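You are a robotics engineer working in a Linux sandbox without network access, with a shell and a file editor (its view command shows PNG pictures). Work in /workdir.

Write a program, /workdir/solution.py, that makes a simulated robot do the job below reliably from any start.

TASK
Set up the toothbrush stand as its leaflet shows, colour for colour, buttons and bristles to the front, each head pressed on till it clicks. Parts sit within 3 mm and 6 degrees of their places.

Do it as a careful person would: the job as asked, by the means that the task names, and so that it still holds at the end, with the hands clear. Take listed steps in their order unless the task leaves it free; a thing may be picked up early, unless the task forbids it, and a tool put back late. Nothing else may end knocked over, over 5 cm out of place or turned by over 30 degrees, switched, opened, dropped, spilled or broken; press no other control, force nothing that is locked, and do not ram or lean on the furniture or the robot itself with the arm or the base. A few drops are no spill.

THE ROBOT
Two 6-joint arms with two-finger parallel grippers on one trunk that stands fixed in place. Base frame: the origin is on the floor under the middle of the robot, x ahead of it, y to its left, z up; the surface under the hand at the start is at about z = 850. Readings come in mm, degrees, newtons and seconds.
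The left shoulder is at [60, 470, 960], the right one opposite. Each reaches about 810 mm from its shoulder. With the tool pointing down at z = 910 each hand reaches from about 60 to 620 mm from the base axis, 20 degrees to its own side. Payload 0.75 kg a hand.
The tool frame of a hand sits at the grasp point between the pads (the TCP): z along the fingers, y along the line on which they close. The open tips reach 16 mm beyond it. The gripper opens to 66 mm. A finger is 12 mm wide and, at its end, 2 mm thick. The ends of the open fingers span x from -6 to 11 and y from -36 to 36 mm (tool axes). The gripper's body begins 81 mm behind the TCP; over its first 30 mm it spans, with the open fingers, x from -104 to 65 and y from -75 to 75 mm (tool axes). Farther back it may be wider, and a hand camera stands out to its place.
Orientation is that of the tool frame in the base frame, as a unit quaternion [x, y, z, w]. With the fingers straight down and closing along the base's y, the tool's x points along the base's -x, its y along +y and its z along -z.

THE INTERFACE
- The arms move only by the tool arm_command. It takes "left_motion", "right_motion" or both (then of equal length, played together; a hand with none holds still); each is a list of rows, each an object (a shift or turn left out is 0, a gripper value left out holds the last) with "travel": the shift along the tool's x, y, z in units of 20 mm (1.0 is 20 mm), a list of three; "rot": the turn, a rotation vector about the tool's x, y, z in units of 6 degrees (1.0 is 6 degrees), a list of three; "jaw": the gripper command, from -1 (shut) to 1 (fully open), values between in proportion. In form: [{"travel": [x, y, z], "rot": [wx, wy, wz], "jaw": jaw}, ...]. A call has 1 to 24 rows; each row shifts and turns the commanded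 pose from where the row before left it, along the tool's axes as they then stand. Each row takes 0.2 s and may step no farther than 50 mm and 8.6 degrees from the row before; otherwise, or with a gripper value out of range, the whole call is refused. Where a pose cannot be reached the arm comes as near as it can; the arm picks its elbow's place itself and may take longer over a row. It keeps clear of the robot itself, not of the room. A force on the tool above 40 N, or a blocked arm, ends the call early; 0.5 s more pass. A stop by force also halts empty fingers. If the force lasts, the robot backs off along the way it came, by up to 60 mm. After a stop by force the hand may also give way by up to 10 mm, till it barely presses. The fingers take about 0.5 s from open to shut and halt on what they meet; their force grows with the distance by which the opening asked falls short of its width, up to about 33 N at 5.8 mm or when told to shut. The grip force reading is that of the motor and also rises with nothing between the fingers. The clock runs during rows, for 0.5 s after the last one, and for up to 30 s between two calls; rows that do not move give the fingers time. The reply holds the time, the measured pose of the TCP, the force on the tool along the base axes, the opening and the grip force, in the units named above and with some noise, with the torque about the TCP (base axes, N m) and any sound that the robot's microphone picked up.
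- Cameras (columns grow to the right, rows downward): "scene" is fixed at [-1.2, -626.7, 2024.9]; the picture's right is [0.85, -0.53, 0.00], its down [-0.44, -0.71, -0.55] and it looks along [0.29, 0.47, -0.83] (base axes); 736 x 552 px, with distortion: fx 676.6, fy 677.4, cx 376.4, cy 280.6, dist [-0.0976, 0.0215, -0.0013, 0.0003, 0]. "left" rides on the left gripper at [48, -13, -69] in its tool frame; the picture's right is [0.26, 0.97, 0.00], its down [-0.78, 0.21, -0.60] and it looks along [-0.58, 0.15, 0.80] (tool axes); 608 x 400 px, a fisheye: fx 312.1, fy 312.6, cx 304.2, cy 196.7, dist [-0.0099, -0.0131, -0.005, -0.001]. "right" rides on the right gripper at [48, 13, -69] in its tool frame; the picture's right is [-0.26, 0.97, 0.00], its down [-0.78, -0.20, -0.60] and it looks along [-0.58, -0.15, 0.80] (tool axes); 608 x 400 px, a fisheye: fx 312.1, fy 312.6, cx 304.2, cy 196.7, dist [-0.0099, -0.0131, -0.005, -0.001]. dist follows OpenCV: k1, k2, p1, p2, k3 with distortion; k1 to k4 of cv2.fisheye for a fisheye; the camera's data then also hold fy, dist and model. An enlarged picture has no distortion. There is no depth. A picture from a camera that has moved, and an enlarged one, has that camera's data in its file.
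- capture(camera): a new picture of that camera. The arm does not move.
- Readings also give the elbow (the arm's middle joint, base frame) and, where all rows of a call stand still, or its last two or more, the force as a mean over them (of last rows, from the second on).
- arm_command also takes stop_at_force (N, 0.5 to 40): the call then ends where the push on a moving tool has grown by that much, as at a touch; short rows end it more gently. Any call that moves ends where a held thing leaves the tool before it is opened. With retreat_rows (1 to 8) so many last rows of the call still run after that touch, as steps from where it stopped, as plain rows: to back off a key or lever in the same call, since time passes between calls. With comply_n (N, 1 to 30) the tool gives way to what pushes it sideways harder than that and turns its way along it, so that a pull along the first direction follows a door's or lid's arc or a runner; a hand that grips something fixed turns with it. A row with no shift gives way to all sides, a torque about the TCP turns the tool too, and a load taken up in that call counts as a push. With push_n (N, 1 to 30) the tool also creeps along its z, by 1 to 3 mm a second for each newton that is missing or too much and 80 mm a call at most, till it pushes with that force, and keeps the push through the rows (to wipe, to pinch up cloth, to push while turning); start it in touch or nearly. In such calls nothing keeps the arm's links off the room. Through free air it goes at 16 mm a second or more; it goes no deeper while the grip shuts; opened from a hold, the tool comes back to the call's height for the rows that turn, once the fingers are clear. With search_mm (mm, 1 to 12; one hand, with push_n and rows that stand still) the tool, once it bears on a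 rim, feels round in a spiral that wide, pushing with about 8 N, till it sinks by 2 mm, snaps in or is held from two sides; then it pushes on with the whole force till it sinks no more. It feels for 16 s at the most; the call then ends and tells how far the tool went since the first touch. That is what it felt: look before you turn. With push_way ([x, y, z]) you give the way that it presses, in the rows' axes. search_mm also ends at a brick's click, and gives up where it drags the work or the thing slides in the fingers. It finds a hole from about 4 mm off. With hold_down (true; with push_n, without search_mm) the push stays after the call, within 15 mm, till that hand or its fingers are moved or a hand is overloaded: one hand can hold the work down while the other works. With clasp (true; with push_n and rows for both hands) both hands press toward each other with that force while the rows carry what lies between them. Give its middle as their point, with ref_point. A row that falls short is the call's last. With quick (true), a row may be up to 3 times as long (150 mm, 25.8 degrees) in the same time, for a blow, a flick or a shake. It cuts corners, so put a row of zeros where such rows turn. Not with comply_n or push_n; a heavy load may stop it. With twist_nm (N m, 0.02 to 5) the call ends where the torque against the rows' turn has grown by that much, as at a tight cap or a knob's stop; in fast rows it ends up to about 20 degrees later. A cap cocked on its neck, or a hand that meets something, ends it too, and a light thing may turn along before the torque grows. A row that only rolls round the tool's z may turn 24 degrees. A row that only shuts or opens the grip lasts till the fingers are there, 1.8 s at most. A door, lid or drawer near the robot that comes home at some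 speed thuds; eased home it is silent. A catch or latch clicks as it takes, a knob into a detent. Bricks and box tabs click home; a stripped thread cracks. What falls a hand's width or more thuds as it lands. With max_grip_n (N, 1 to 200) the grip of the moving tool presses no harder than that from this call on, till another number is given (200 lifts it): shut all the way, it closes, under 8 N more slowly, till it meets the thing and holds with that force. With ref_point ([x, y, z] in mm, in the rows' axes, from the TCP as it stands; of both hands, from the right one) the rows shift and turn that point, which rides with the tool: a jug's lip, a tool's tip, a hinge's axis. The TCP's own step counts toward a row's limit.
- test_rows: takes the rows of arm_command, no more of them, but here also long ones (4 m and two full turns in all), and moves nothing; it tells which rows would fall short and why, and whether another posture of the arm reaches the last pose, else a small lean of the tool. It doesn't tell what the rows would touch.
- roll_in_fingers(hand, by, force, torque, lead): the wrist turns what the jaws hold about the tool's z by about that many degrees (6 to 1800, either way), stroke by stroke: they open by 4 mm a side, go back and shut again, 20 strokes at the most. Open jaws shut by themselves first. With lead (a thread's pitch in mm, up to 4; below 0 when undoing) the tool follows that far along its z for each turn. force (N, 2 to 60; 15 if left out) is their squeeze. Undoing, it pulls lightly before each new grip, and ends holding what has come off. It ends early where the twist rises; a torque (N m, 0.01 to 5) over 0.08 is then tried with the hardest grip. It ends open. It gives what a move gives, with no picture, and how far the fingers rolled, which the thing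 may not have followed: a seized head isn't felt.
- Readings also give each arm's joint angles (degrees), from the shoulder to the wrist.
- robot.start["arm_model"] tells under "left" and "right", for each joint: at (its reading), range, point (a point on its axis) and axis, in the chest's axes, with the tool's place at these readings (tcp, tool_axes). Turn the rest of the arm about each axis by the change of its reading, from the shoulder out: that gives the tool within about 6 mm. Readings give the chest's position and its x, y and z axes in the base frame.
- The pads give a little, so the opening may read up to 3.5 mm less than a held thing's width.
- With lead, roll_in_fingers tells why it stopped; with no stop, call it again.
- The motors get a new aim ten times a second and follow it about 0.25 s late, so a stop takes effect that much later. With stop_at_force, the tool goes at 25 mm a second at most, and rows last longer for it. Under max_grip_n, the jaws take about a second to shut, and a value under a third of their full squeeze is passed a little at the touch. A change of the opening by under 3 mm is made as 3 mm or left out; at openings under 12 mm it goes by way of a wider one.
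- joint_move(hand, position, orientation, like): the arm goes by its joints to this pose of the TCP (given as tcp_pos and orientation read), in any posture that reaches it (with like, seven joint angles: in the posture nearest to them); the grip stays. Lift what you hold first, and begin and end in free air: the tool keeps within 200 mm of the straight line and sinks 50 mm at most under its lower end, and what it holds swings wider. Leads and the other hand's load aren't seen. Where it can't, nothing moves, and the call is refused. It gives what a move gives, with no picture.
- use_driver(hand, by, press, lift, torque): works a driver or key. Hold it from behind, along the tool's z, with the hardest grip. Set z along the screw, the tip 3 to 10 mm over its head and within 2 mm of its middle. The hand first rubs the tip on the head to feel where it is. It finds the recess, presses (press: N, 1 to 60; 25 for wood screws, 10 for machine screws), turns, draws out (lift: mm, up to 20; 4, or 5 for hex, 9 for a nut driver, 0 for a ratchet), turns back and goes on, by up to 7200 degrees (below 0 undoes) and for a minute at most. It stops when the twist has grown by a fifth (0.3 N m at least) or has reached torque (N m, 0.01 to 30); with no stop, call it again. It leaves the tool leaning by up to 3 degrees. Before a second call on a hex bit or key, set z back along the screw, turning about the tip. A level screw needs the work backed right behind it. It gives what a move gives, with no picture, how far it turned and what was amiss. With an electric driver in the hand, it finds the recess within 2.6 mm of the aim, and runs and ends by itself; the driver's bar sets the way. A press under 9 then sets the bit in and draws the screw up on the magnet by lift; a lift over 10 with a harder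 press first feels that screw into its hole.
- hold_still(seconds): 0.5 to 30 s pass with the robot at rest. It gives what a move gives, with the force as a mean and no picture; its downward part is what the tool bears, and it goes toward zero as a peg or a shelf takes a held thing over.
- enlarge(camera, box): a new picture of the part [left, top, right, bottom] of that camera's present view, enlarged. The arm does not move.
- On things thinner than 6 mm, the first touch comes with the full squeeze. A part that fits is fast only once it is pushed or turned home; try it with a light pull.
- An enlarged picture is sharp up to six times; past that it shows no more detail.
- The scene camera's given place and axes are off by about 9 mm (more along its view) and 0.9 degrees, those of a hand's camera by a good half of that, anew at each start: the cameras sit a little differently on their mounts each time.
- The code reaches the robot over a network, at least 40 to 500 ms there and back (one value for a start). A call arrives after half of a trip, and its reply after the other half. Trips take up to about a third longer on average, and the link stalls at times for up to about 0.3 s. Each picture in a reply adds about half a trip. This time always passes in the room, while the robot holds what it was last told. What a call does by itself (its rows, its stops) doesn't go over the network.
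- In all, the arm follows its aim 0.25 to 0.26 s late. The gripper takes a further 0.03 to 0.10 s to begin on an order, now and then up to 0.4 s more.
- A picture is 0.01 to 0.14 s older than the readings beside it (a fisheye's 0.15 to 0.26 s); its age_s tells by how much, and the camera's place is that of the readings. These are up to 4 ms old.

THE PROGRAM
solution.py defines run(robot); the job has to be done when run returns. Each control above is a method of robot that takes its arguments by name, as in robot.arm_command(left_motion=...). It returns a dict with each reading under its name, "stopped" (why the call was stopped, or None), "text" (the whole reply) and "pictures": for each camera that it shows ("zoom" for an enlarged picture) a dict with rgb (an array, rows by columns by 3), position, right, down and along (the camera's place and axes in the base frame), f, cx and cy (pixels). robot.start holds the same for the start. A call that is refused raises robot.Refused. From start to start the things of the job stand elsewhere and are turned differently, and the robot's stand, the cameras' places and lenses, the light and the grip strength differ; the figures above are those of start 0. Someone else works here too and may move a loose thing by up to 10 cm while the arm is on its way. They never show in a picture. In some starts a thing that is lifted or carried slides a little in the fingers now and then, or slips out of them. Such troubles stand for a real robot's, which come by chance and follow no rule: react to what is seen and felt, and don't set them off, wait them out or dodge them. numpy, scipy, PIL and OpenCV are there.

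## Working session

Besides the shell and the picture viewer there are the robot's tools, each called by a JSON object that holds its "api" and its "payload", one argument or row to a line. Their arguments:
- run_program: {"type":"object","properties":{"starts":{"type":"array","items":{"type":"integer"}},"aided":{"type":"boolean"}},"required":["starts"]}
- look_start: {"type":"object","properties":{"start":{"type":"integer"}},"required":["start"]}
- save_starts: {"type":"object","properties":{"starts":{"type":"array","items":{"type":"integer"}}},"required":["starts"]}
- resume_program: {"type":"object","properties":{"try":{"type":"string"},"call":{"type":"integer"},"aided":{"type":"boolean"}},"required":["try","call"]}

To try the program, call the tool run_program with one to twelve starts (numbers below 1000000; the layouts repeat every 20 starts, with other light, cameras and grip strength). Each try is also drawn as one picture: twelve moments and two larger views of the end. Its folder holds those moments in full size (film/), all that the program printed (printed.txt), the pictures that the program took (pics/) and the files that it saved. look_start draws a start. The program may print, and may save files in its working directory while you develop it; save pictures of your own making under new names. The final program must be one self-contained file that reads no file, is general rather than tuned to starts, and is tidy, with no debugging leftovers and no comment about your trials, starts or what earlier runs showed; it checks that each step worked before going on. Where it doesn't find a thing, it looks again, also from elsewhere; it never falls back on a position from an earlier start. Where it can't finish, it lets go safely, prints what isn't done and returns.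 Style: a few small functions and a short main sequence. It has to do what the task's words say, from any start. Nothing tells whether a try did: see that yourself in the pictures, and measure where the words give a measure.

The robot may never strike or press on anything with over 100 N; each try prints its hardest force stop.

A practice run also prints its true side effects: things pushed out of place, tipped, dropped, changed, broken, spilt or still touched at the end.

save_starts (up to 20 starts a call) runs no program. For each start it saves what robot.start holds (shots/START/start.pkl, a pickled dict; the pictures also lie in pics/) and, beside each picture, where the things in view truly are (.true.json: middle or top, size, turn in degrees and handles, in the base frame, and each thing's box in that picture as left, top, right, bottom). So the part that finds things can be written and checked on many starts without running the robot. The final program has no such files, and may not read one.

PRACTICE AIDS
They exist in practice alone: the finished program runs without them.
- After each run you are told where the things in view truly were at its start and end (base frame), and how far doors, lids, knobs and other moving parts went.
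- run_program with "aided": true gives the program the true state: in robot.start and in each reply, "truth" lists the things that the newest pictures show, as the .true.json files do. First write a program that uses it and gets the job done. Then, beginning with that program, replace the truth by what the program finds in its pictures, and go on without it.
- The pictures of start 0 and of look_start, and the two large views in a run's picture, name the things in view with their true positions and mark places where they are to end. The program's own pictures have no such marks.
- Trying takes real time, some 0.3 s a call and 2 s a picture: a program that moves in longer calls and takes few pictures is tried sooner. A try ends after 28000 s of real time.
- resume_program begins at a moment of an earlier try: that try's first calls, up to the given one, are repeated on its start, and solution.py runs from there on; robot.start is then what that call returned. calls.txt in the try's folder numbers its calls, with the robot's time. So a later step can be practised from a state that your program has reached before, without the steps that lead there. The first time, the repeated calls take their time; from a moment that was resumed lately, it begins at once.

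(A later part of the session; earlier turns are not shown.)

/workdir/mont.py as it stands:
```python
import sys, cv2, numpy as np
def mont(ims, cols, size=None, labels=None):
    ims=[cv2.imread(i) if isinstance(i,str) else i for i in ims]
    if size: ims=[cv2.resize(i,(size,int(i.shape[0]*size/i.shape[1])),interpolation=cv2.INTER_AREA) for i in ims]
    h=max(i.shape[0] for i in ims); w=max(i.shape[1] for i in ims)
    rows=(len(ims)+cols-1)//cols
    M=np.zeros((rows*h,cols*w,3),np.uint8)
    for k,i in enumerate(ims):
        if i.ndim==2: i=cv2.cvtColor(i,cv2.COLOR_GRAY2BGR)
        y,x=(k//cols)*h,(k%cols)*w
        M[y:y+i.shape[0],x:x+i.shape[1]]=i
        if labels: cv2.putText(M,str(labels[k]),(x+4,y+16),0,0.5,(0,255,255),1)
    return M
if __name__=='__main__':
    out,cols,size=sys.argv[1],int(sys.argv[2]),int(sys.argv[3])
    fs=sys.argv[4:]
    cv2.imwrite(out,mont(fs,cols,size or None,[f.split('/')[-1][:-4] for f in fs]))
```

View /workdir/tmp/m1.png

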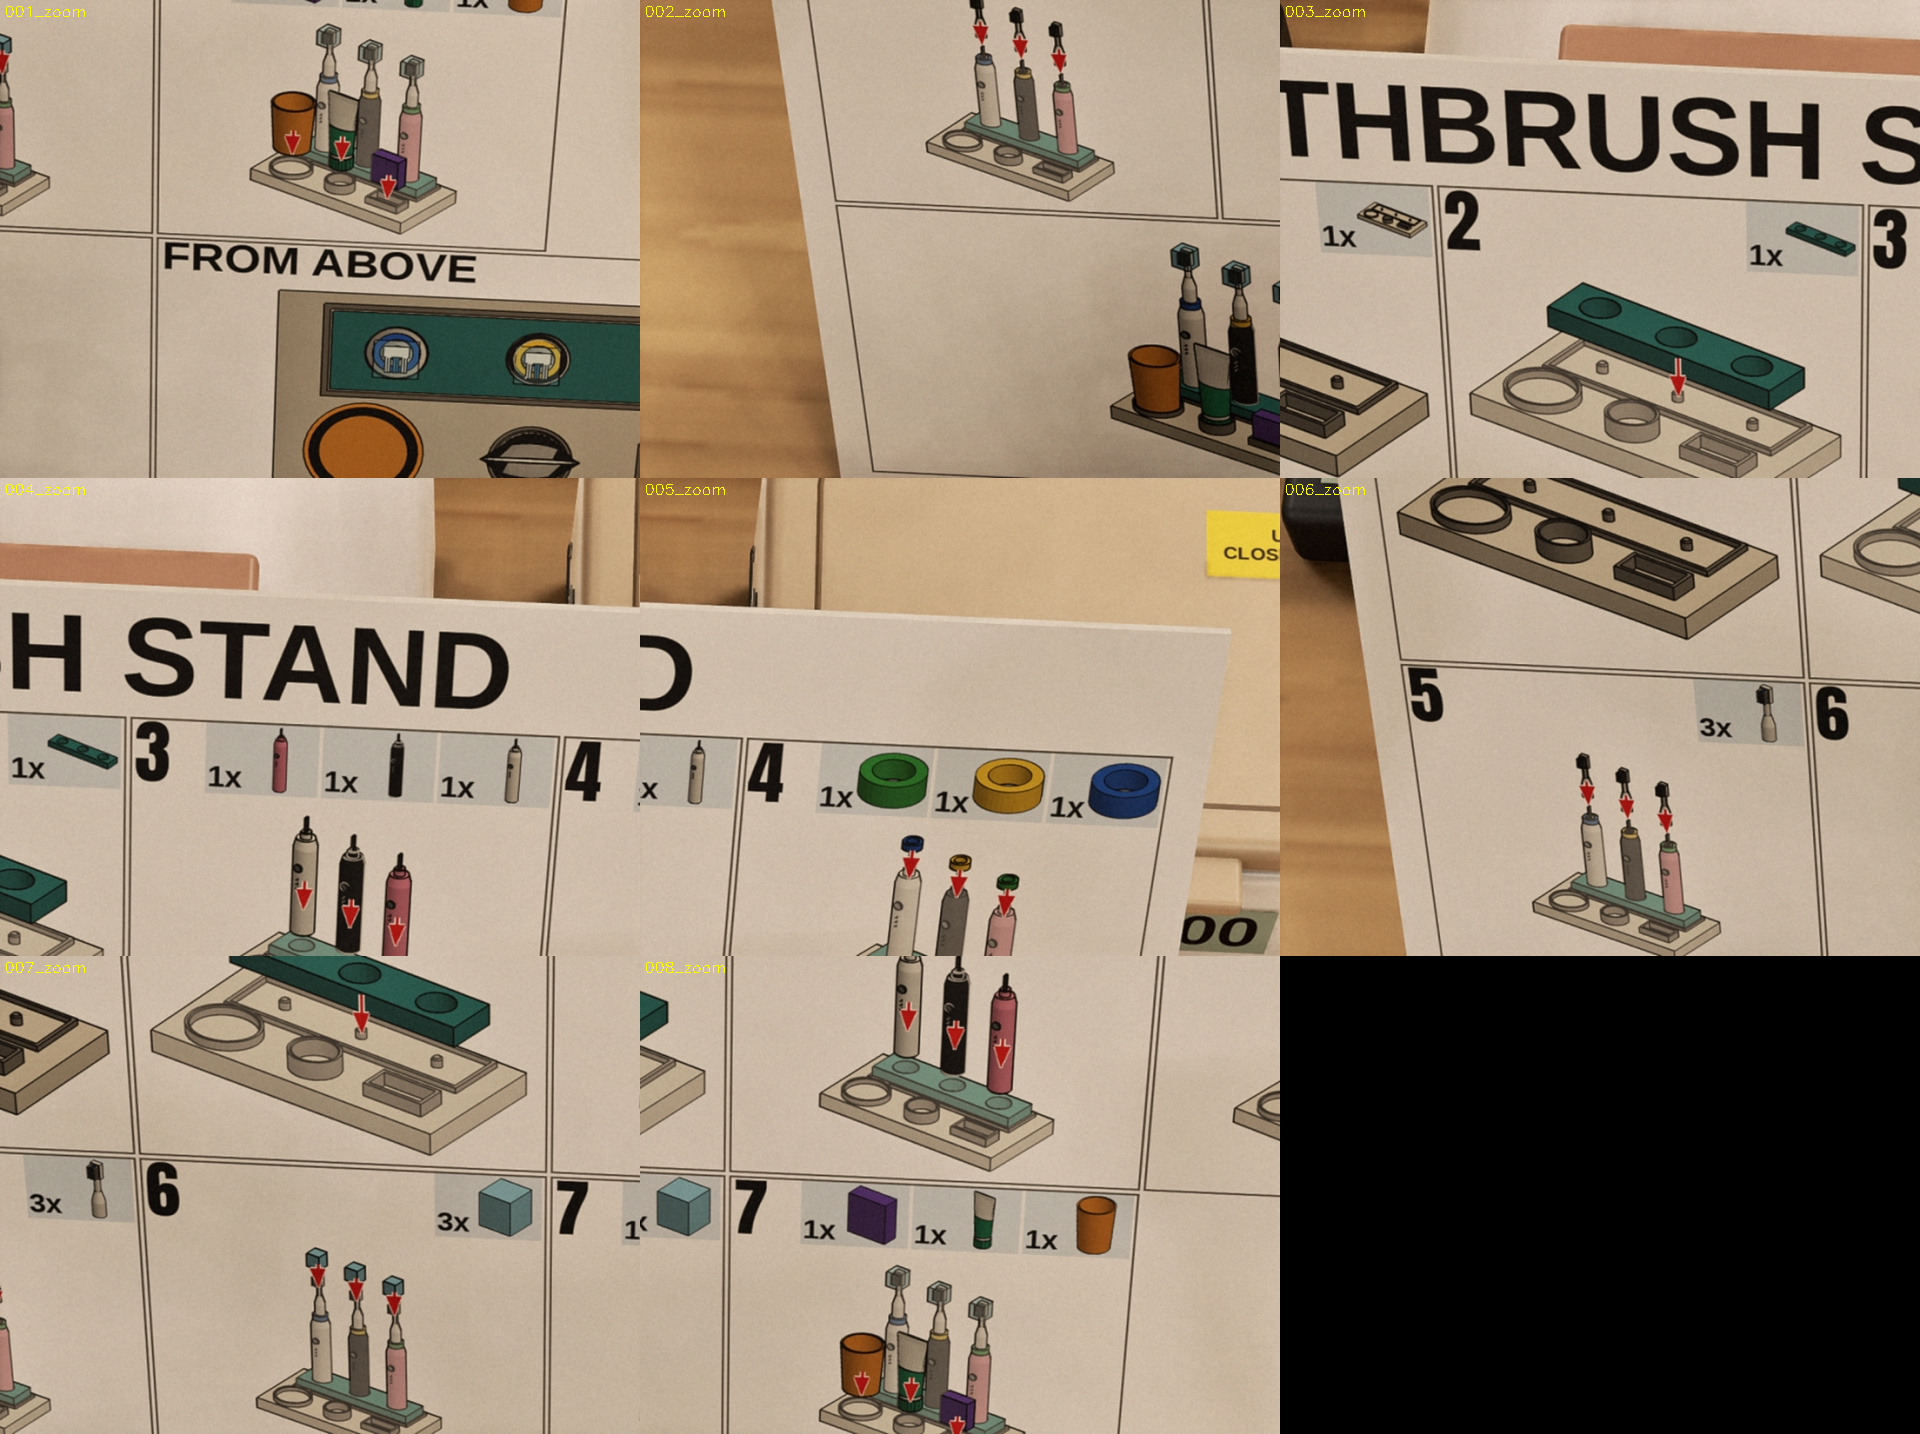

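View /workdir/tmp/m2.png

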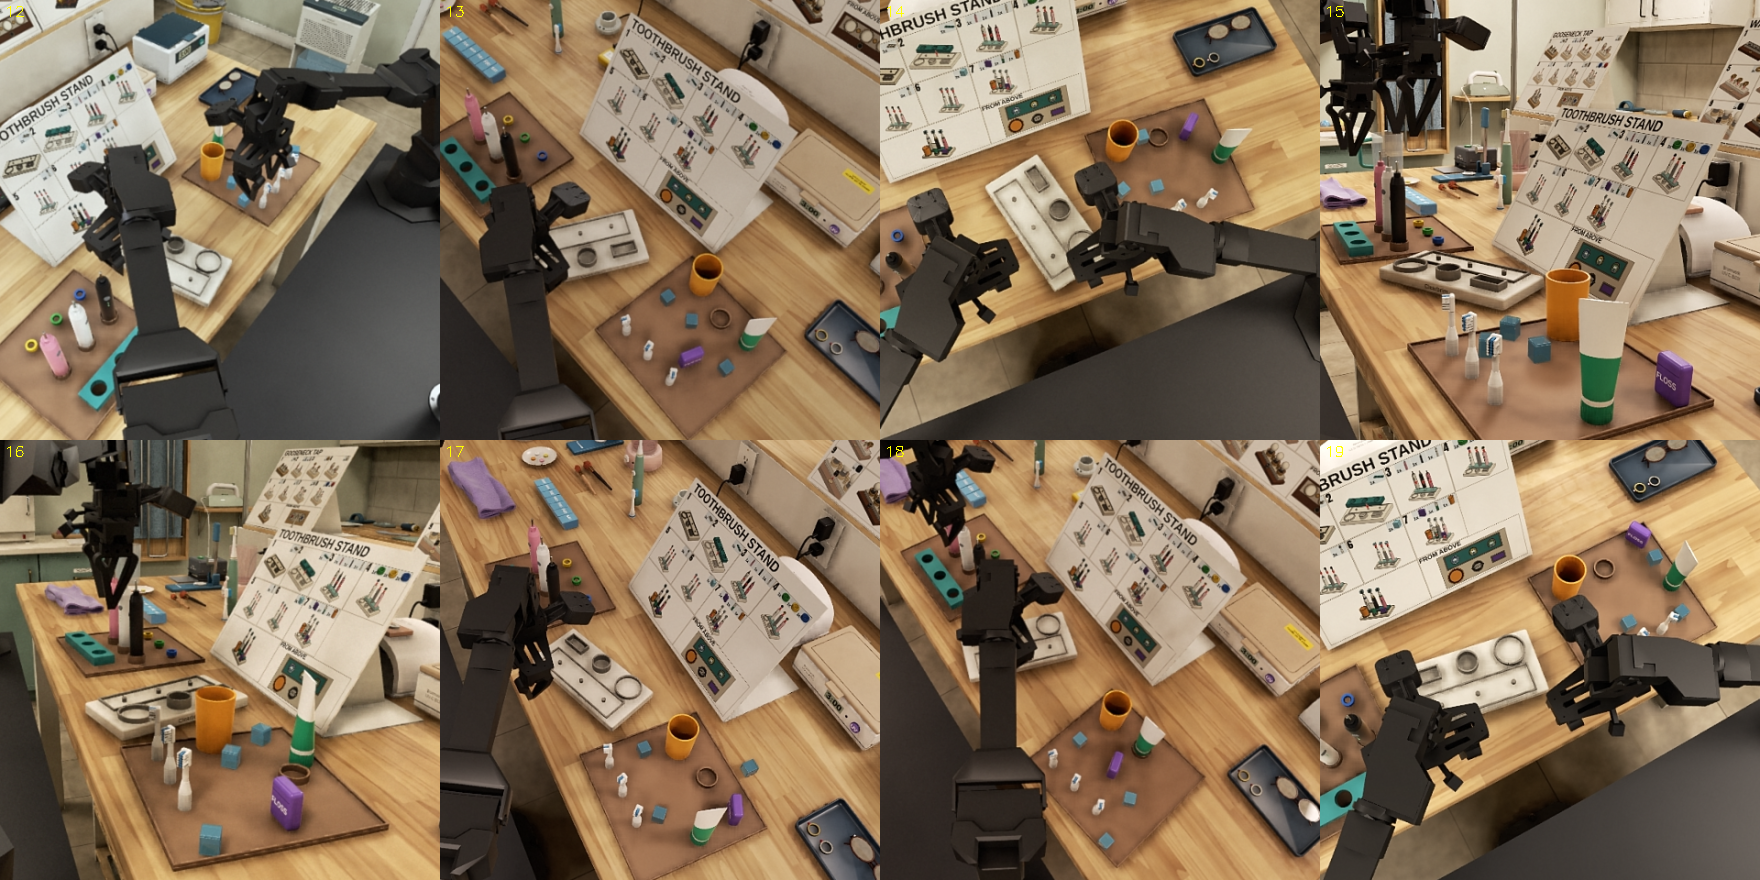

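```bash
cd /workdir; cat > solution.py <<'EOF'
import numpy as np, json
def run(robot):
    s=robot.start
    c=s['pictures']['scene']
    H,W=c['rgb'].shape[:2]
    def z(u,v,h=61):
        return robot.enlarge(camera="scene", box=[int(max(0,u-h)),int(max(0,v-h*.75)),int(min(W,u+h)),int(min(H,v+h*.75))])
    for t in json.load(open('/workdir/shots/15/pics/000_scene.true.json'))['things']:
        if 'box' in t:
            b=t['box']; z((b[0]+b[2])/2,(b[1]+b[3])/2,max(30,(b[3]-b[1])*.75,(b[2]-b[0])*.55))
EOF
```

```text
(no output)
```

{"api": "run_program", "payload": {
  "starts": [15]
}}

```text
start 15: the program ran to its end; ended at 10 s after 16 calls; force stops 0; side effects: none; picture: runs/006_start15/film.png
truly, at the start (base frame, mm): toothbrush stand base middle [422.0, -93.0, 869.0], turned -59.0 degrees; brush holder bar middle [316.0, 196.0, 864.0], turned -93.0 degrees; white toothbrush handle middle [389.0, 183.0, 937.0], turned -68.0 degrees; blue ring middle [462.0, 111.0, 865.0], turned -93.0 degrees; bristle cover middle [403.0, -308.0, 867.0], turned 41.0 degrees; black toothbrush handle middle [386.0, 115.0, 937.0], turned -123.0 degrees; yellow ring middle [469.0, 247.0, 865.0], turned -93.0 degrees; bristle cover middle [357.0, -341.0, 867.0], turned 150.0 degrees; pink toothbrush handle middle [393.0, 251.0, 937.0], turned -83.0 degrees; green ring middle [465.0, 179.0, 865.0], turned -93.0 degrees; bristle cover middle [407.0, -376.0, 867.0], turned 85.0 degrees; rinse cup middle [472.0, -330.0, 895.0], turned -90.0 degrees; mint toothpaste tube middle [397.0, -510.0, 917.0], turned 140.0 degrees; purple floss box middle [488.0, -515.0, 879.0], turned 87.0 degrees; sonic brush head middle [316.0, -321.0, 893.0], turned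 -110.0 degrees; sonic brush head middle [316.0, -382.0, 893.0], turned -75.0 degrees
truly, at the end (base frame, mm): toothbrush stand base middle [422.0, -93.0, 869.0], turned -59.0 degrees; brush holder bar middle [316.0, 196.0, 864.0], turned -93.0 degrees; white toothbrush handle middle [389.0, 183.0, 937.0], turned -68.0 degrees; blue ring middle [462.0, 111.0, 865.0], turned -93.0 degrees; bristle cover middle [403.0, -308.0, 867.0], turned 41.0 degrees; black toothbrush handle middle [386.0, 115.0, 937.0], turned -123.0 degrees; yellow ring middle [469.0, 247.0, 865.0], turned -93.0 degrees; bristle cover middle [357.0, -341.0, 867.0], turned 150.0 degrees; pink toothbrush handle middle [393.0, 251.0, 937.0], turned -83.0 degrees; green ring middle [465.0, 179.0, 865.0], turned -93.0 degrees; bristle cover middle [407.0, -376.0, 867.0], turned 85.0 degrees; rinse cup middle [472.0, -330.0, 895.0], turned -90.0 degrees; mint toothpaste tube middle [397.0, -510.0, 917.0], turned 140.0 degrees; purple floss box middle [488.0, -515.0, 879.0], turned 87.0 degrees; sonic brush head middle [316.0, -321.0, 893.0], turned -110.0 degrees; sonic brush head middle [316.0, -382.0, 893.0], turned -75.0 degrees
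```

```bash
cd /workdir; python3 mont.py tmp/m2.png 4 480 runs/006_start15/pics/*_zoom.png
```

```text
(no output)
```

View /workdir/tmp/m2.png

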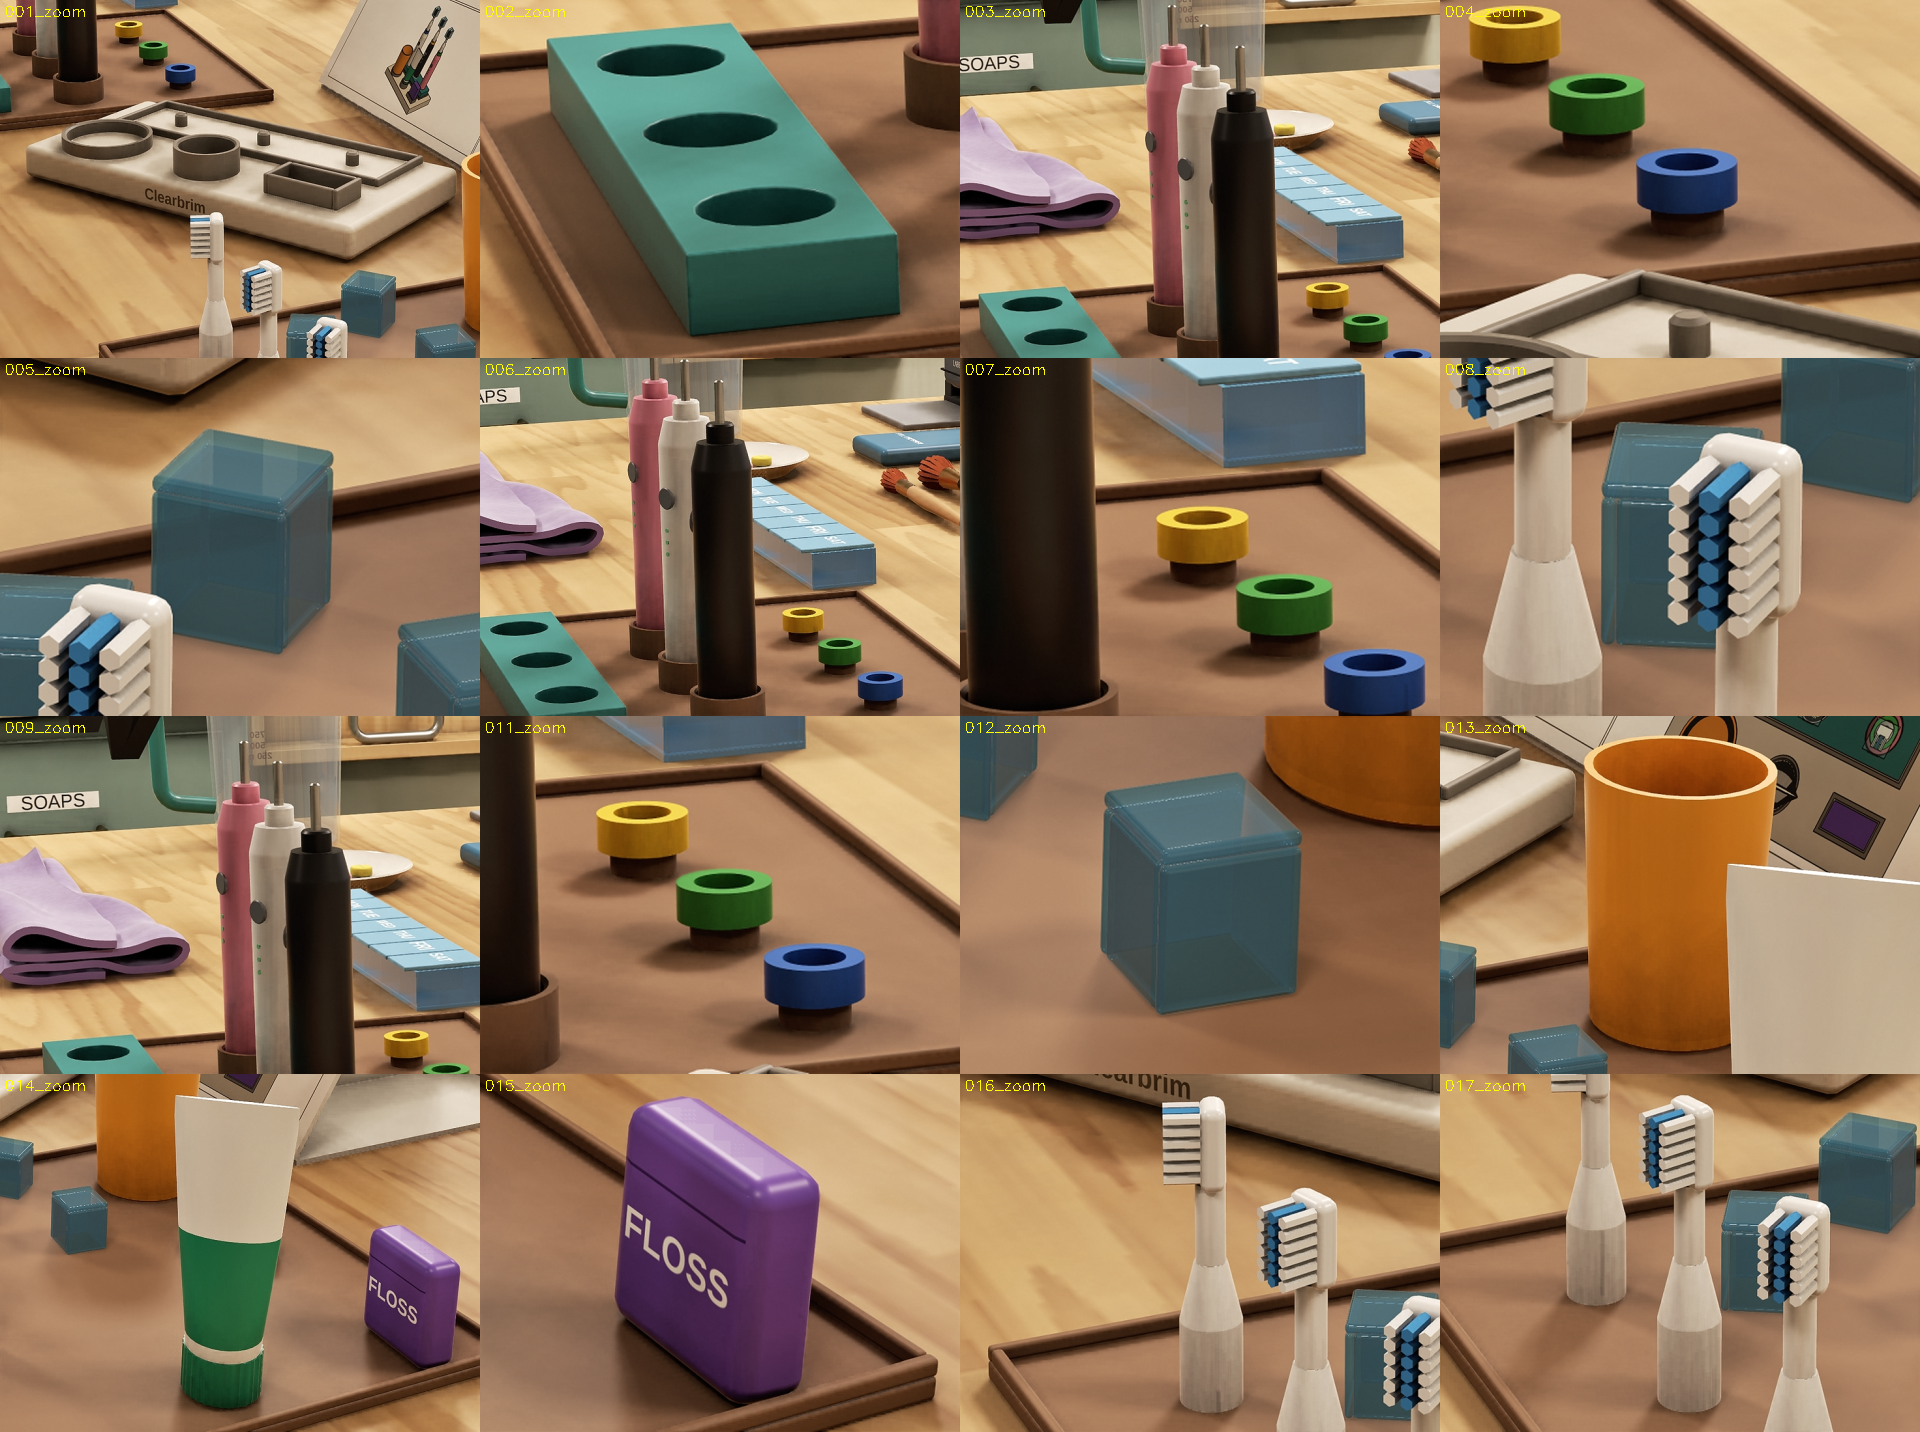

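```bash
cd /workdir
mkdir -p dev; cat > dev/kin.py <<'EOF'
import numpy as np
from scipy.spatial.transform import Rotation as Rot
SIDE={'left':-1,'right':1}
UPPER=np.hypot(300,59.55); BEND=np.arctan2(59.55,300); FORE=300.; HAND=199.8
LIM=np.radians([[-175,175],[-104,70],[2,178],[-175,175],[-105,126],[-175,175]])
def rx(a): c,s=np.cos(a),np.sin(a); return np.array([[1,0,0],[0,c,-s],[0,s,c]])
def ry(a): c,s=np.cos(a),np.sin(a); return np.array([[c,0,s],[0,1,0],[-s,0,c]])
def rz(a): c,s=np.cos(a),np.sin(a); return np.array([[c,-s,0],[s,c,0],[0,0,1]])
def pose(R=None,p=(0,0,0)):
    T=np.eye(4); T[:3,3]=p
    if R is not None: T[:3,:3]=R
    return T
def inv(T): return pose(T[:3,:3].T,-T[:3,:3].T@T[:3,3])
def rv(R): return Rot.from_matrix(R[:3,:3]).as_rotvec()
def rm(v): return Rot.from_rotvec(v).as_matrix()
def shoulder(h): return np.array([60,-470*SIDE[h],960.])
def joints(r,h):
    q=np.radians(np.delete(r[h+'_joint angles'],2)); q[[0,3,5]]*=SIDE[h]; return q
def fk(h,q):
    A=rz(q[0]); e=shoulder(h)+A@ry(q[1]+BEND)[:,2]*UPPER
    B=A@ry(q[1]+q[2]); w=e+B[:,2]*FORE
    R=B@rz(q[3])@ry(q[4])@rz(q[5])
    return pose(R,w+R[:,2]*HAND)
def ik(h,T,flip=False):
    w=T[:3,3]-HAND*T[:3,2]-shoulder(h); d=np.linalg.norm(w)
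    if d>=UPPER+FORE: return None
    az=np.arctan2(w[1],w[0]); pitch=np.arctan2(np.hypot(w[0],w[1]),w[2])
    a=np.arccos((UPPER**2+d*d-FORE**2)/(2*UPPER*d)); b=np.arccos((FORE**2+d*d-UPPER**2)/(2*FORE*d))
    M=(rz(az)@ry(pitch+b)).T@T[:3,:3]
    s=-1 if flip else 1
    q=np.array([az,pitch-a-BEND,a+b+BEND,np.arctan2(s*M[1,2],s*M[0,2]),s*np.arccos(np.clip(M[2,2],-1,1)),np.arctan2(s*M[2,1],-s*M[2,0])])
    return q
def read(r,h): return pose(Rot.from_quat(r[h+'_orientation']).as_matrix(),r[h+'_tcp_pos'])
def tool(p,az,tilt,spin=0):
    "fingers lean by tilt from straight down toward azimuth az (degrees)"
    return pose(rz(np.radians(az))@ry(np.radians(180-tilt))@rz(np.radians(spin)),p)
def campose(c): return pose(np.array([c['right'],c['down'],c['along']]).T,c['position'])
def rows(A,B,step=40,turn=7,n=None):
    v=rv(A[:3,:3].T@B[:3,:3]); d=B[:3,3]-A[:3,3]
    n=n or max(1,int(np.ceil(max(np.linalg.norm(d)/step,np.degrees(np.linalg.norm(v))/turn))))
    return [{'travel':list((A[:3,:3]@rm(v*k/n)).T@d/n/20),'rot':list(np.degrees(v)/n/6)} for k in range(n)]
EOF
cat > dev/rec.py <<'EOF'
import pickle, numpy as np
class Rec:
    "wraps robot, logs every call (without pixels)"
    def __init__(s,robot):
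        s._r=robot; s.start=robot.start; s.Refused=robot.Refused; s.log=[]; s.f=open('log.pkl','wb'); s._put('start',{},robot.start)
    def _put(s,name,kw,r):
        d={k:v for k,v in r.items() if k not in('pictures','scene','left','right','zoom')}
        d['pictures']={c:{k:v for k,v in p.items() if k!='rgb'} for c,p in r.get('pictures',{}).items()}
        pickle.dump((name,kw,d),s.f); s.f.flush()
    def __getattr__(s,name):
        def call(**kw):
            r=getattr(s._r,name)(**kw); s._put(name,kw,r); return r
        return call
def load(d):
    out=[]
    with open(d+'/log.pkl','rb') as f:
        while True:
            try: out.append(pickle.load(f))
            except EOFError: return out
EOF
cat > solution.py <<'EOF'
import sys; sys.path.insert(0,'/workdir/dev')
from kin import *; from rec import Rec
np.set_printoptions(precision=2,suppress=True,linewidth=200)
def run(robot):
    robot=Rec(robot); out=open('out.txt','w')
    r=robot.start; h='right'
    def go(B,**k):
        nonlocal r,cmd
        R=rows(cmd,B,**k)
        for i in range(0,len(R),24): r=robot.arm_command(right_motion=R[i:i+24])
        cmd=B; T=read(r,h)
        print(B[:3,3],'err',T[:3,3]-B[:3,3],np.degrees(rv(T[:3,:3]@B[:3,:3].T)),'F',r['right_force'],'fk',fk(h,joints(r,h))[:3,3]-T[:3,3],file=out)
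    cmd=read(r,h)
    go(cmd); go(cmd); go(cmd)
    B=tool([400,-20,1060],53,50)
    go(B); go(B); go(B)
    for ax,d in [(0,.5),(0,-.5),(1,.5),(1,-.5),(2,-.5),(2,.5)]:
        for i in range(8):
            B=B.copy(); B[ax,3]+=d; go(B)
    c=robot.capture(camera='right'); print(c.keys(),c['text'],file=out)
    print(robot.test_rows(right_motion=[{'travel':[0,0,10]}])['text'],file=out)
    r=robot.joint_move(hand='right',position=[380,-60,1080],orientation=list(Rot.from_matrix(tool([0,0,0],53,40)[:3,:3]).as_quat())); print(r['text'],file=out)
EOF
```

```text
(no output)
```

{"api": "run_program", "payload": {
  "starts": [10],
  "aided": true
}}

```text
start 10: the program ran to its end; ended at 54 s after 57 calls; force stops 0; side effects: none; picture: runs/007_start10/film.png
truly, at the start (base frame, mm): toothbrush stand base middle [523.0, 18.0, 869.0], turned 92.0 degrees; brush holder bar middle [381.0, 32.0, 859.0], turned 72.0 degrees; white toothbrush handle middle [442.0, 270.0, 937.0], turned -65.0 degrees; blue ring middle [518.0, 202.0, 865.0], turned -90.0 degrees; bristle cover middle [462.0, -247.0, 867.0], turned 179.0 degrees; black toothbrush handle middle [442.0, 202.0, 937.0], turned -120.0 degrees; yellow ring middle [518.0, 338.0, 865.0], turned -90.0 degrees; bristle cover middle [408.0, -292.0, 867.0], turned 164.0 degrees; pink toothbrush handle middle [442.0, 338.0, 937.0], turned -80.0 degrees; green ring middle [518.0, 270.0, 865.0], turned -90.0 degrees; bristle cover middle [354.0, -413.0, 867.0], turned 71.0 degrees; rinse cup middle [523.0, -244.0, 895.0], turned -99.0 degrees; mint toothpaste tube middle [472.0, -332.0, 917.0], turned -14.0 degrees; purple floss box middle [417.0, -331.0, 879.0], turned 167.0 degrees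; sonic brush head middle [371.0, -210.0, 893.0], turned -119.0 degrees; sonic brush head middle [361.0, -271.0, 893.0], turned -84.0 degrees
truly, at the end (base frame, mm): toothbrush stand base middle [523.0, 18.0, 869.0], turned 92.0 degrees; brush holder bar middle [381.0, 32.0, 859.0], turned 72.0 degrees; white toothbrush handle middle [442.0, 270.0, 937.0], turned -65.0 degrees; blue ring middle [518.0, 202.0, 865.0], turned -90.0 degrees; bristle cover middle [462.0, -247.0, 867.0], turned 179.0 degrees; black toothbrush handle middle [442.0, 202.0, 937.0], turned -120.0 degrees; yellow ring middle [518.0, 338.0, 865.0], turned -90.0 degrees; bristle cover middle [408.0, -292.0, 867.0], turned 164.0 degrees; pink toothbrush handle middle [442.0, 338.0, 937.0], turned -80.0 degrees; green ring middle [518.0, 270.0, 865.0], turned -90.0 degrees; bristle cover middle [354.0, -413.0, 867.0], turned 71.0 degrees; rinse cup middle [523.0, -244.0, 895.0], turned -99.0 degrees; mint toothpaste tube middle [472.0, -332.0, 917.0], turned -14.0 degrees; purple floss box middle [417.0, -331.0, 879.0], turned 167.0 degrees; sonic brush head middle [361.0, -271.0, 893.0], turned -84.0 degrees; sonic brush head middle [352.0, -331.0, 893.0], turned -59.0 degrees
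```

```bash
cd /workdir; cat runs/007_start10/out.txt
```

```text
[ 263.  -120.4 1067.1] err [0.2 0.1 0. ] [ 0.11  0.   -0.  ] F [1.3, 2.7, 2.1] fk [-0.01  0.1  -0.07]
[ 263.  -120.4 1067.1] err [ 0.1  0.1 -0.1] [ 0.11  0.   -0.  ] F [1.6, 2.0, 1.2] fk [0.09 0.1  0.03]
[ 263.  -120.4 1067.1] err [ 0.1  0.1 -0.1] [ 0.11  0.   -0.  ] F [0.6, 2.0, 2.0] fk [0.09 0.1  0.03]
[ 400.  -20. 1060.] err [-1.6 -0.3  5. ] [ 0.16 -0.18 -0.01] F [-0.3, 1.3, 1.5] fk [-0.15  0.51 -0.5 ]
[ 400.  -20. 1060.] err [-1.5  0.5  4.6] [ 0.26 -0.14  0.04] F [-0.4, 0.6, 1.6] fk [-0.26  0.28  0.44]
[ 400.  -20. 1060.] err [-1.5  0.5  4.3] [ 0.26 -0.14  0.04] F [-1.2, 0.5, 1.7] fk [-0.45  0.03 -0.05]
[ 400.5  -20.  1060. ] err [-2.   0.4  4.1] [ 0.21 -0.05  0.06] F [-0.9, 0.7, 0.9] fk [ 0.44 -0.32 -0.83]
[ 401.  -20. 1060.] err [-2.5  0.7  3.5] [ 0.12 -0.09  0.24] F [-1.0, -1.1, 1.1] fk [ 0.03 -0.3  -0.23]
[ 401.5  -20.  1060. ] err [-2.8  0.5  3.3] [ 0.22 -0.04  0.29] F [-2.0, 0.0, 2.4] fk [-0.17 -0.1  -0.03]
[ 402.  -20. 1060.] err [-3.2  0.4  3.1] [ 0.22 -0.04  0.29] F [-1.4, -0.6, 1.1] fk [-0.14  0.17  0.44]
[ 402.5  -20.  1060. ] err [-3.2 -0.1  2. ] [0.08 0.   0.27] F [-1.8, -2.0, 0.3] fk [-0.02  0.43  0.56]
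[ 403.  -20. 1060.] err [-3.6 -0.1  1.9] [0.08 0.   0.27] F [-2.5, -1.5, 0.0] fk [-0.12  0.43  0.66]
[ 403.5  -20.  1060. ] err [-3.6  0.4  0.3] [0.01 0.14 0.24] F [-2.3, -2.9, -1.2] fk [-0.41  0.22  0.29]
[ 404.  -20. 1060.] err [-3.6 -0.1  0.3] [0.01 0.14 0.24] F [-2.1, -1.7, -0.7] fk [ 0.39 -0.26  0.3 ]
[ 403.5  -20.  1060. ] err [-3.  -0.1  0.3] [0.01 0.14 0.24] F [-2.0, -1.3, -0.1] fk [ 0.15 -0.44  0.03]
[ 403.  -20. 1060.] err [-2.4 -0.1  0.3] [-0.08  0.09  0.2 ] F [-2.9, -2.3, 0.1] fk [ 0.05 -0.44  0.03]
[ 402.5  -20.  1060. ] err [-1.8 -0.1  0.3] [-0.08  0.09  0.2 ] F [-0.1, -1.8, 0.2] fk [-0.05 -0.44  0.03]
[ 402.  -20. 1060.] err [-1.3 -0.2  0.2] [-0.08  0.09  0.2 ] F [-1.3, -0.9, 1.2] fk [-0.05 -0.34  0.13]
[ 401.5  -20.  1060. ] err [-0.6 -0.3  0.2] [-0.18  0.05  0.15] F [0.8, 0.6, 1.2] fk [-0.11 -0.34  0.13]
[ 401.  -20. 1060.] err [-0.1 -0.3  0.1] [-0.18  0.05  0.15] F [0.9, -0.1, 0.4] fk [-0.11 -0.34  0.23]
[ 400.5  -20.  1060. ] err [ 0.7 -0.7 -0.1] [-0.27  0.    0.11] F [0.8, 0.2, 0.5] fk [ 0.11 -0.12 -0.56]
[ 400.  -20. 1060.] err [ 1.2 -0.7 -0.2] [-0.27  0.    0.11] F [0.7, 0.3, 1.4] fk [ 0.11 -0.12 -0.46]
[ 400.   -19.5 1060. ] err [ 1.2 -1.2 -0.3] [-0.27  0.    0.11] F [1.5, 0.0, 0.5] fk [ 0.11 -0.12 -0.36]
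[ 400.  -19. 1060.] err [ 1.2 -1.7 -0.4] [-0.23  0.02  0.02] F [0.1, -1.3, 1.1] fk [ 0.25 -0.23 -0.26]
[ 400.   -18.5 1060. ] err [ 1.2 -2.2 -0.4] [-0.23  0.02  0.02] F [0.0, -1.1, -0.3] fk [ 0.38 -0.05  0.  ]
[ 400.  -18. 1060.] err [ 1.3 -2.8 -0.5] [-0.25  0.07 -0.03] F [-1.1, -1.8, 1.8] fk [ 0.42 -0.05  0.1 ]
[ 400.   -17.5 1060. ] err [ 1.3 -3.3 -0.6] [-0.25  0.07 -0.03] F [-1.5, -3.3, -1.3] fk [-0.36  0.26 -0.06]
[ 400.  -17. 1060.] err [ 1.3 -3.7 -0.5] [-0.25  0.07 -0.03] F [-2.0, -3.5, -0.9] fk [-0.36  0.16 -0.16]
[ 400.   -16.5 1060. ] err [ 0.4 -3.5 -1. ] [-0.34  0.02 -0.07] F [-2.1, -4.5, -1.1] fk [ 0.14 -0.02 -0.65]
[ 400.  -16. 1060.] err [ 0.4 -3.8 -0.8] [-0.34  0.02 -0.07] F [-2.5, -3.7, -1.0] fk [ 0.33  0.04 -0.07]
[ 400.   -16.5 1060. ] err [ 0.4 -3.2 -0.7] [-0.34  0.02 -0.07] F [-2.4, -3.9, -2.2] fk [ 0.19 -0.24 -0.43]
[ 400.  -17. 1060.] err [ 0.5 -2.6 -0.6] [-0.34  0.02 -0.07] F [-1.3, -1.9, -0.4] fk [ 0.23 -0.45 -0.53]
[ 400.   -17.5 1060. ] err [ 0.4 -2.  -0.6] [-0.34  0.02 -0.07] F [-1.4, -1.9, 0.2] fk [ 0.53 -0.29  0.25]
[ 400.  -18. 1060.] err [ 0.5 -1.2 -0.8] [-0.34  0.02 -0.07] F [-0.7, 0.1, 0.2] fk [ 0.29 -0.49  0.45]
[ 400.   -18.5 1060. ] err [ 0.3 -0.6 -0.8] [-0.2   0.21  0.04] F [0.8, 1.1, 1.0] fk [ 0.35 -0.48  0.45]
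[ 400.  -19. 1060.] err [ 0.3 -0.1 -0.9] [-0.2   0.21  0.04] F [1.2, 0.4, 0.4] fk [ 0.15 -0.74 -0.23]
[ 400.   -19.5 1060. ] err [ 0.3  0.4 -1. ] [-0.2   0.21  0.04] F [-0.2, 0.6, 0.9] fk [ 0.29 -0.56  0.13]
[ 400.  -20. 1060.] err [ 0.1  1.  -1. ] [-0.16  0.23 -0.06] F [-0.5, 1.4, 0.4] fk [ 0.35 -0.55  0.13]
[ 400.   -20.  1059.5] err [ 0.   0.9 -0.7] [-0.16  0.23 -0.06] F [0.2, 0.8, 0.4] fk [ 0.32 -0.63  0.07]
[ 400.  -20. 1059.] err [ 0.   0.9 -0.3] [-0.27  0.34  0.01] F [0.8, 2.7, 0.1] fk [ 0.32 -0.63  0.17]
[ 400.   -20.  1058.5] err [0.  0.6 0.3] [-0.27  0.34  0.01] F [2.0, 2.6, 1.6] fk [ 0.32 -0.33  0.07]
[ 400.  -20. 1058.] err [-0.5  0.4 -1.5] [-0.37  0.41 -0.1 ] F [1.5, 3.3, 1.8] fk [ 0.31 -0.52  0.04]
[ 400.   -20.  1057.5] err [-0.5  0.3 -1.1] [-0.37  0.41 -0.1 ] F [-0.8, 1.4, 1.9] fk [ 0.31 -0.42  0.14]
[ 400.  -20. 1057.] err [-0.3  0.5 -0.4] [-0.23  0.36 -0.08] F [0.9, 1.6, 1.1] fk [ 0.25 -0.44  0.21]
[ 400.   -20.  1056.5] err [-0.3  0.5 -0.1] [-0.23  0.36 -0.08] F [0.5, 2.7, 1.4] fk [ 0.25 -0.44  0.41]
[ 400.  -20. 1056.] err [-0.3  0.4  0.3] [-0.23  0.36 -0.08] F [1.4, 1.5, 1.4] fk [ 0.25 -0.34  0.51]
[ 400.   -20.  1056.5] err [-0.3  0.4 -0.3] [-0.23  0.36 -0.08] F [0.4, 0.8, 1.3] fk [ 0.25 -0.34  0.61]
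[ 400.  -20. 1057.] err [-0.4  0.3 -0.9] [-0.23  0.36 -0.08] F [0.6, 0.7, -0.4] fk [ 0.15 -0.5  -0.07]
[ 400.   -20.  1057.5] err [-0.4  0.3 -1.5] [-0.23  0.36 -0.08] F [0.0, 0.1, -0.2] fk [ 0.15 -0.5   0.03]
[ 400.  -20. 1058.] err [-0.6  0.  -2. ] [-0.23  0.36 -0.08] F [-0.3, 0.0, -0.1] fk [ 0.35 -0.2   0.03]
[ 400.   -20.  1058.5] err [-0.8 -0.3 -2.9] [-0.41  0.39 -0.01] F [-0.8, -0.4, 0.1] fk [ 0.28 -0.26 -0.1 ]
[ 400.  -20. 1059.] err [-0.8 -0.4 -3.3] [-0.39  0.45 -0.15] F [-1.4, -0.6, -1.1] fk [ 0.28 -0.16 -0.2 ]
[ 400.   -20.  1059.5] err [-0.9 -0.5 -3.9] [-0.43  0.55 -0.13] F [0.3, -0.5, -1.4] fk [0.57 0.2  0.68]
[ 400.  -20. 1060.] err [-0.8 -0.5 -4.4] [-0.43  0.55 -0.13] F [-1.1, 0.8, -0.1] fk [0.33 0.02 0.41]
dict_keys(['stopped', 'text', 'taken', 'truth', 'pictures']) taken
every row is in reach
clock: 54.2
left_tcp_pos: [308.6, 734.9, 1058.1]
left_orientation: [-0.002, 1.0, -0.011, -0.008]
left_force: [-0.1, 0.2, 0.8]
left_wrist_torque: [0.04, 0.0, 0.0]
left_gripper_width: 66.0
left_gripper_force: 0.0
left_joint angles: [-46.9, 1.8, 0.0, 88.3, 0.2, 91.5, -46.7]
left_elbow: [106.9, 520.0, 1257.9]
right_tcp_pos: [378.7, -58.5, 1058.5]
right_orientation: [-0.424, 0.846, 0.146, 0.288]
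right_force: [0.4, 1.0, -2.3]
right_wrist_torque: [0.05, -0.03, -0.04]
right_gripper_width: 66.0
right_gripper_force: 0.1
right_joint angles: [51.9, 7.9, 0.0, 88.3, 1.3, 46.2, -1.9]
right_elbow: [122.1, -390.9, 1248.9]
chest position: [-0.1, -0.0, 960.0]
chest axes: [[1.0, 0.0, 0.0], [0.0, 1.0, 0.0], [0.0, 0.0, 1.0]]
```

```bash
cd /workdir
cat > solution.py <<'EOF'
import sys,time,pickle; sys.path.insert(0,'/workdir/dev')
from kin import *; from rec import Rec
def run(robot):
    robot=Rec(robot); D=[]; t0=time.time()
    h='right'
    for B in [tool([400,-20,1060],53,50),tool([500,30,1120],49,62),tool([400,-280,1010],29,0)]:
        r=robot.joint_move(hand=h,position=list(B[:3,3]),orientation=list(Rot.from_matrix(B[:3,:3]).as_quat()))
        q0=ik(h,B); cmd=B; D.append((q0,r))
        amp=np.radians([1,1,1,1.5,1.5,1.5])
        for s in list(np.arange(0,1.01,.125))+list(np.arange(1,-1.01,-.1))+list(np.arange(-1,1.01,.1)):
            q=q0+amp*s; N=fk(h,q)
            r=robot.arm_command(right_motion=rows(cmd,N)); cmd=N; D.append((q,r))
    pickle.dump([(q,{k:v for k,v in r.items() if k.startswith('right_') or k=='clock'}) for q,r in D],open('D.pkl','wb'))
    print(time.time()-t0)
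EOF
cat > dev/plot.py <<'EOF'
import numpy as np, cv2
COL=[(200,0,0),(0,150,0),(0,0,220),(180,0,180),(0,160,200),(150,150,0),(90,90,90),(0,90,255)]
def plot(series,title='',w=480,h=300,line=True,xl=None,yl=None):
    im=np.full((h,w,3),255,np.uint8)
    X=np.concatenate([np.asarray(s[0],float) for s in series]); Y=np.concatenate([np.asarray(s[1],float) for s in series])
    x0,x1=xl or (X.min(),X.max()+1e-9); y0,y1=yl or (Y.min(),Y.max()+1e-9)
    f=lambda x,y:(int(45+(x-x0)/(x1-x0)*(w-55)),int(h-20-(y-y0)/(y1-y0)*(h-40)))
    for t in np.linspace(0,1,5):
        x=x0+t*(x1-x0); y=y0+t*(y1-y0)
        cv2.line(im,f(x,y0),f(x,y1),(225,225,225)); cv2.line(im,f(x0,y),f(x1,y),(225,225,225))
        cv2.putText(im,'%.3g'%x,(f(x,y0)[0]-15,h-5),0,.35,(0,0,0)); cv2.putText(im,'%.3g'%y,(2,f(x0,y)[1]+3),0,.35,(0,0,0))
    for k,s in enumerate(series):
        P=[f(x,y) for x,y in zip(s[0],s[1])]
        for i,p in enumerate(P):
            cv2.circle(im,p,2,COL[k%8],-1)
            if line and i: cv2.line(im,P[i-1],p,COL[k%8],1)
    cv2.putText(im,title,(50,13),0,.45,(0,0,0)); return im
EOF
```

```text
(no output)
```

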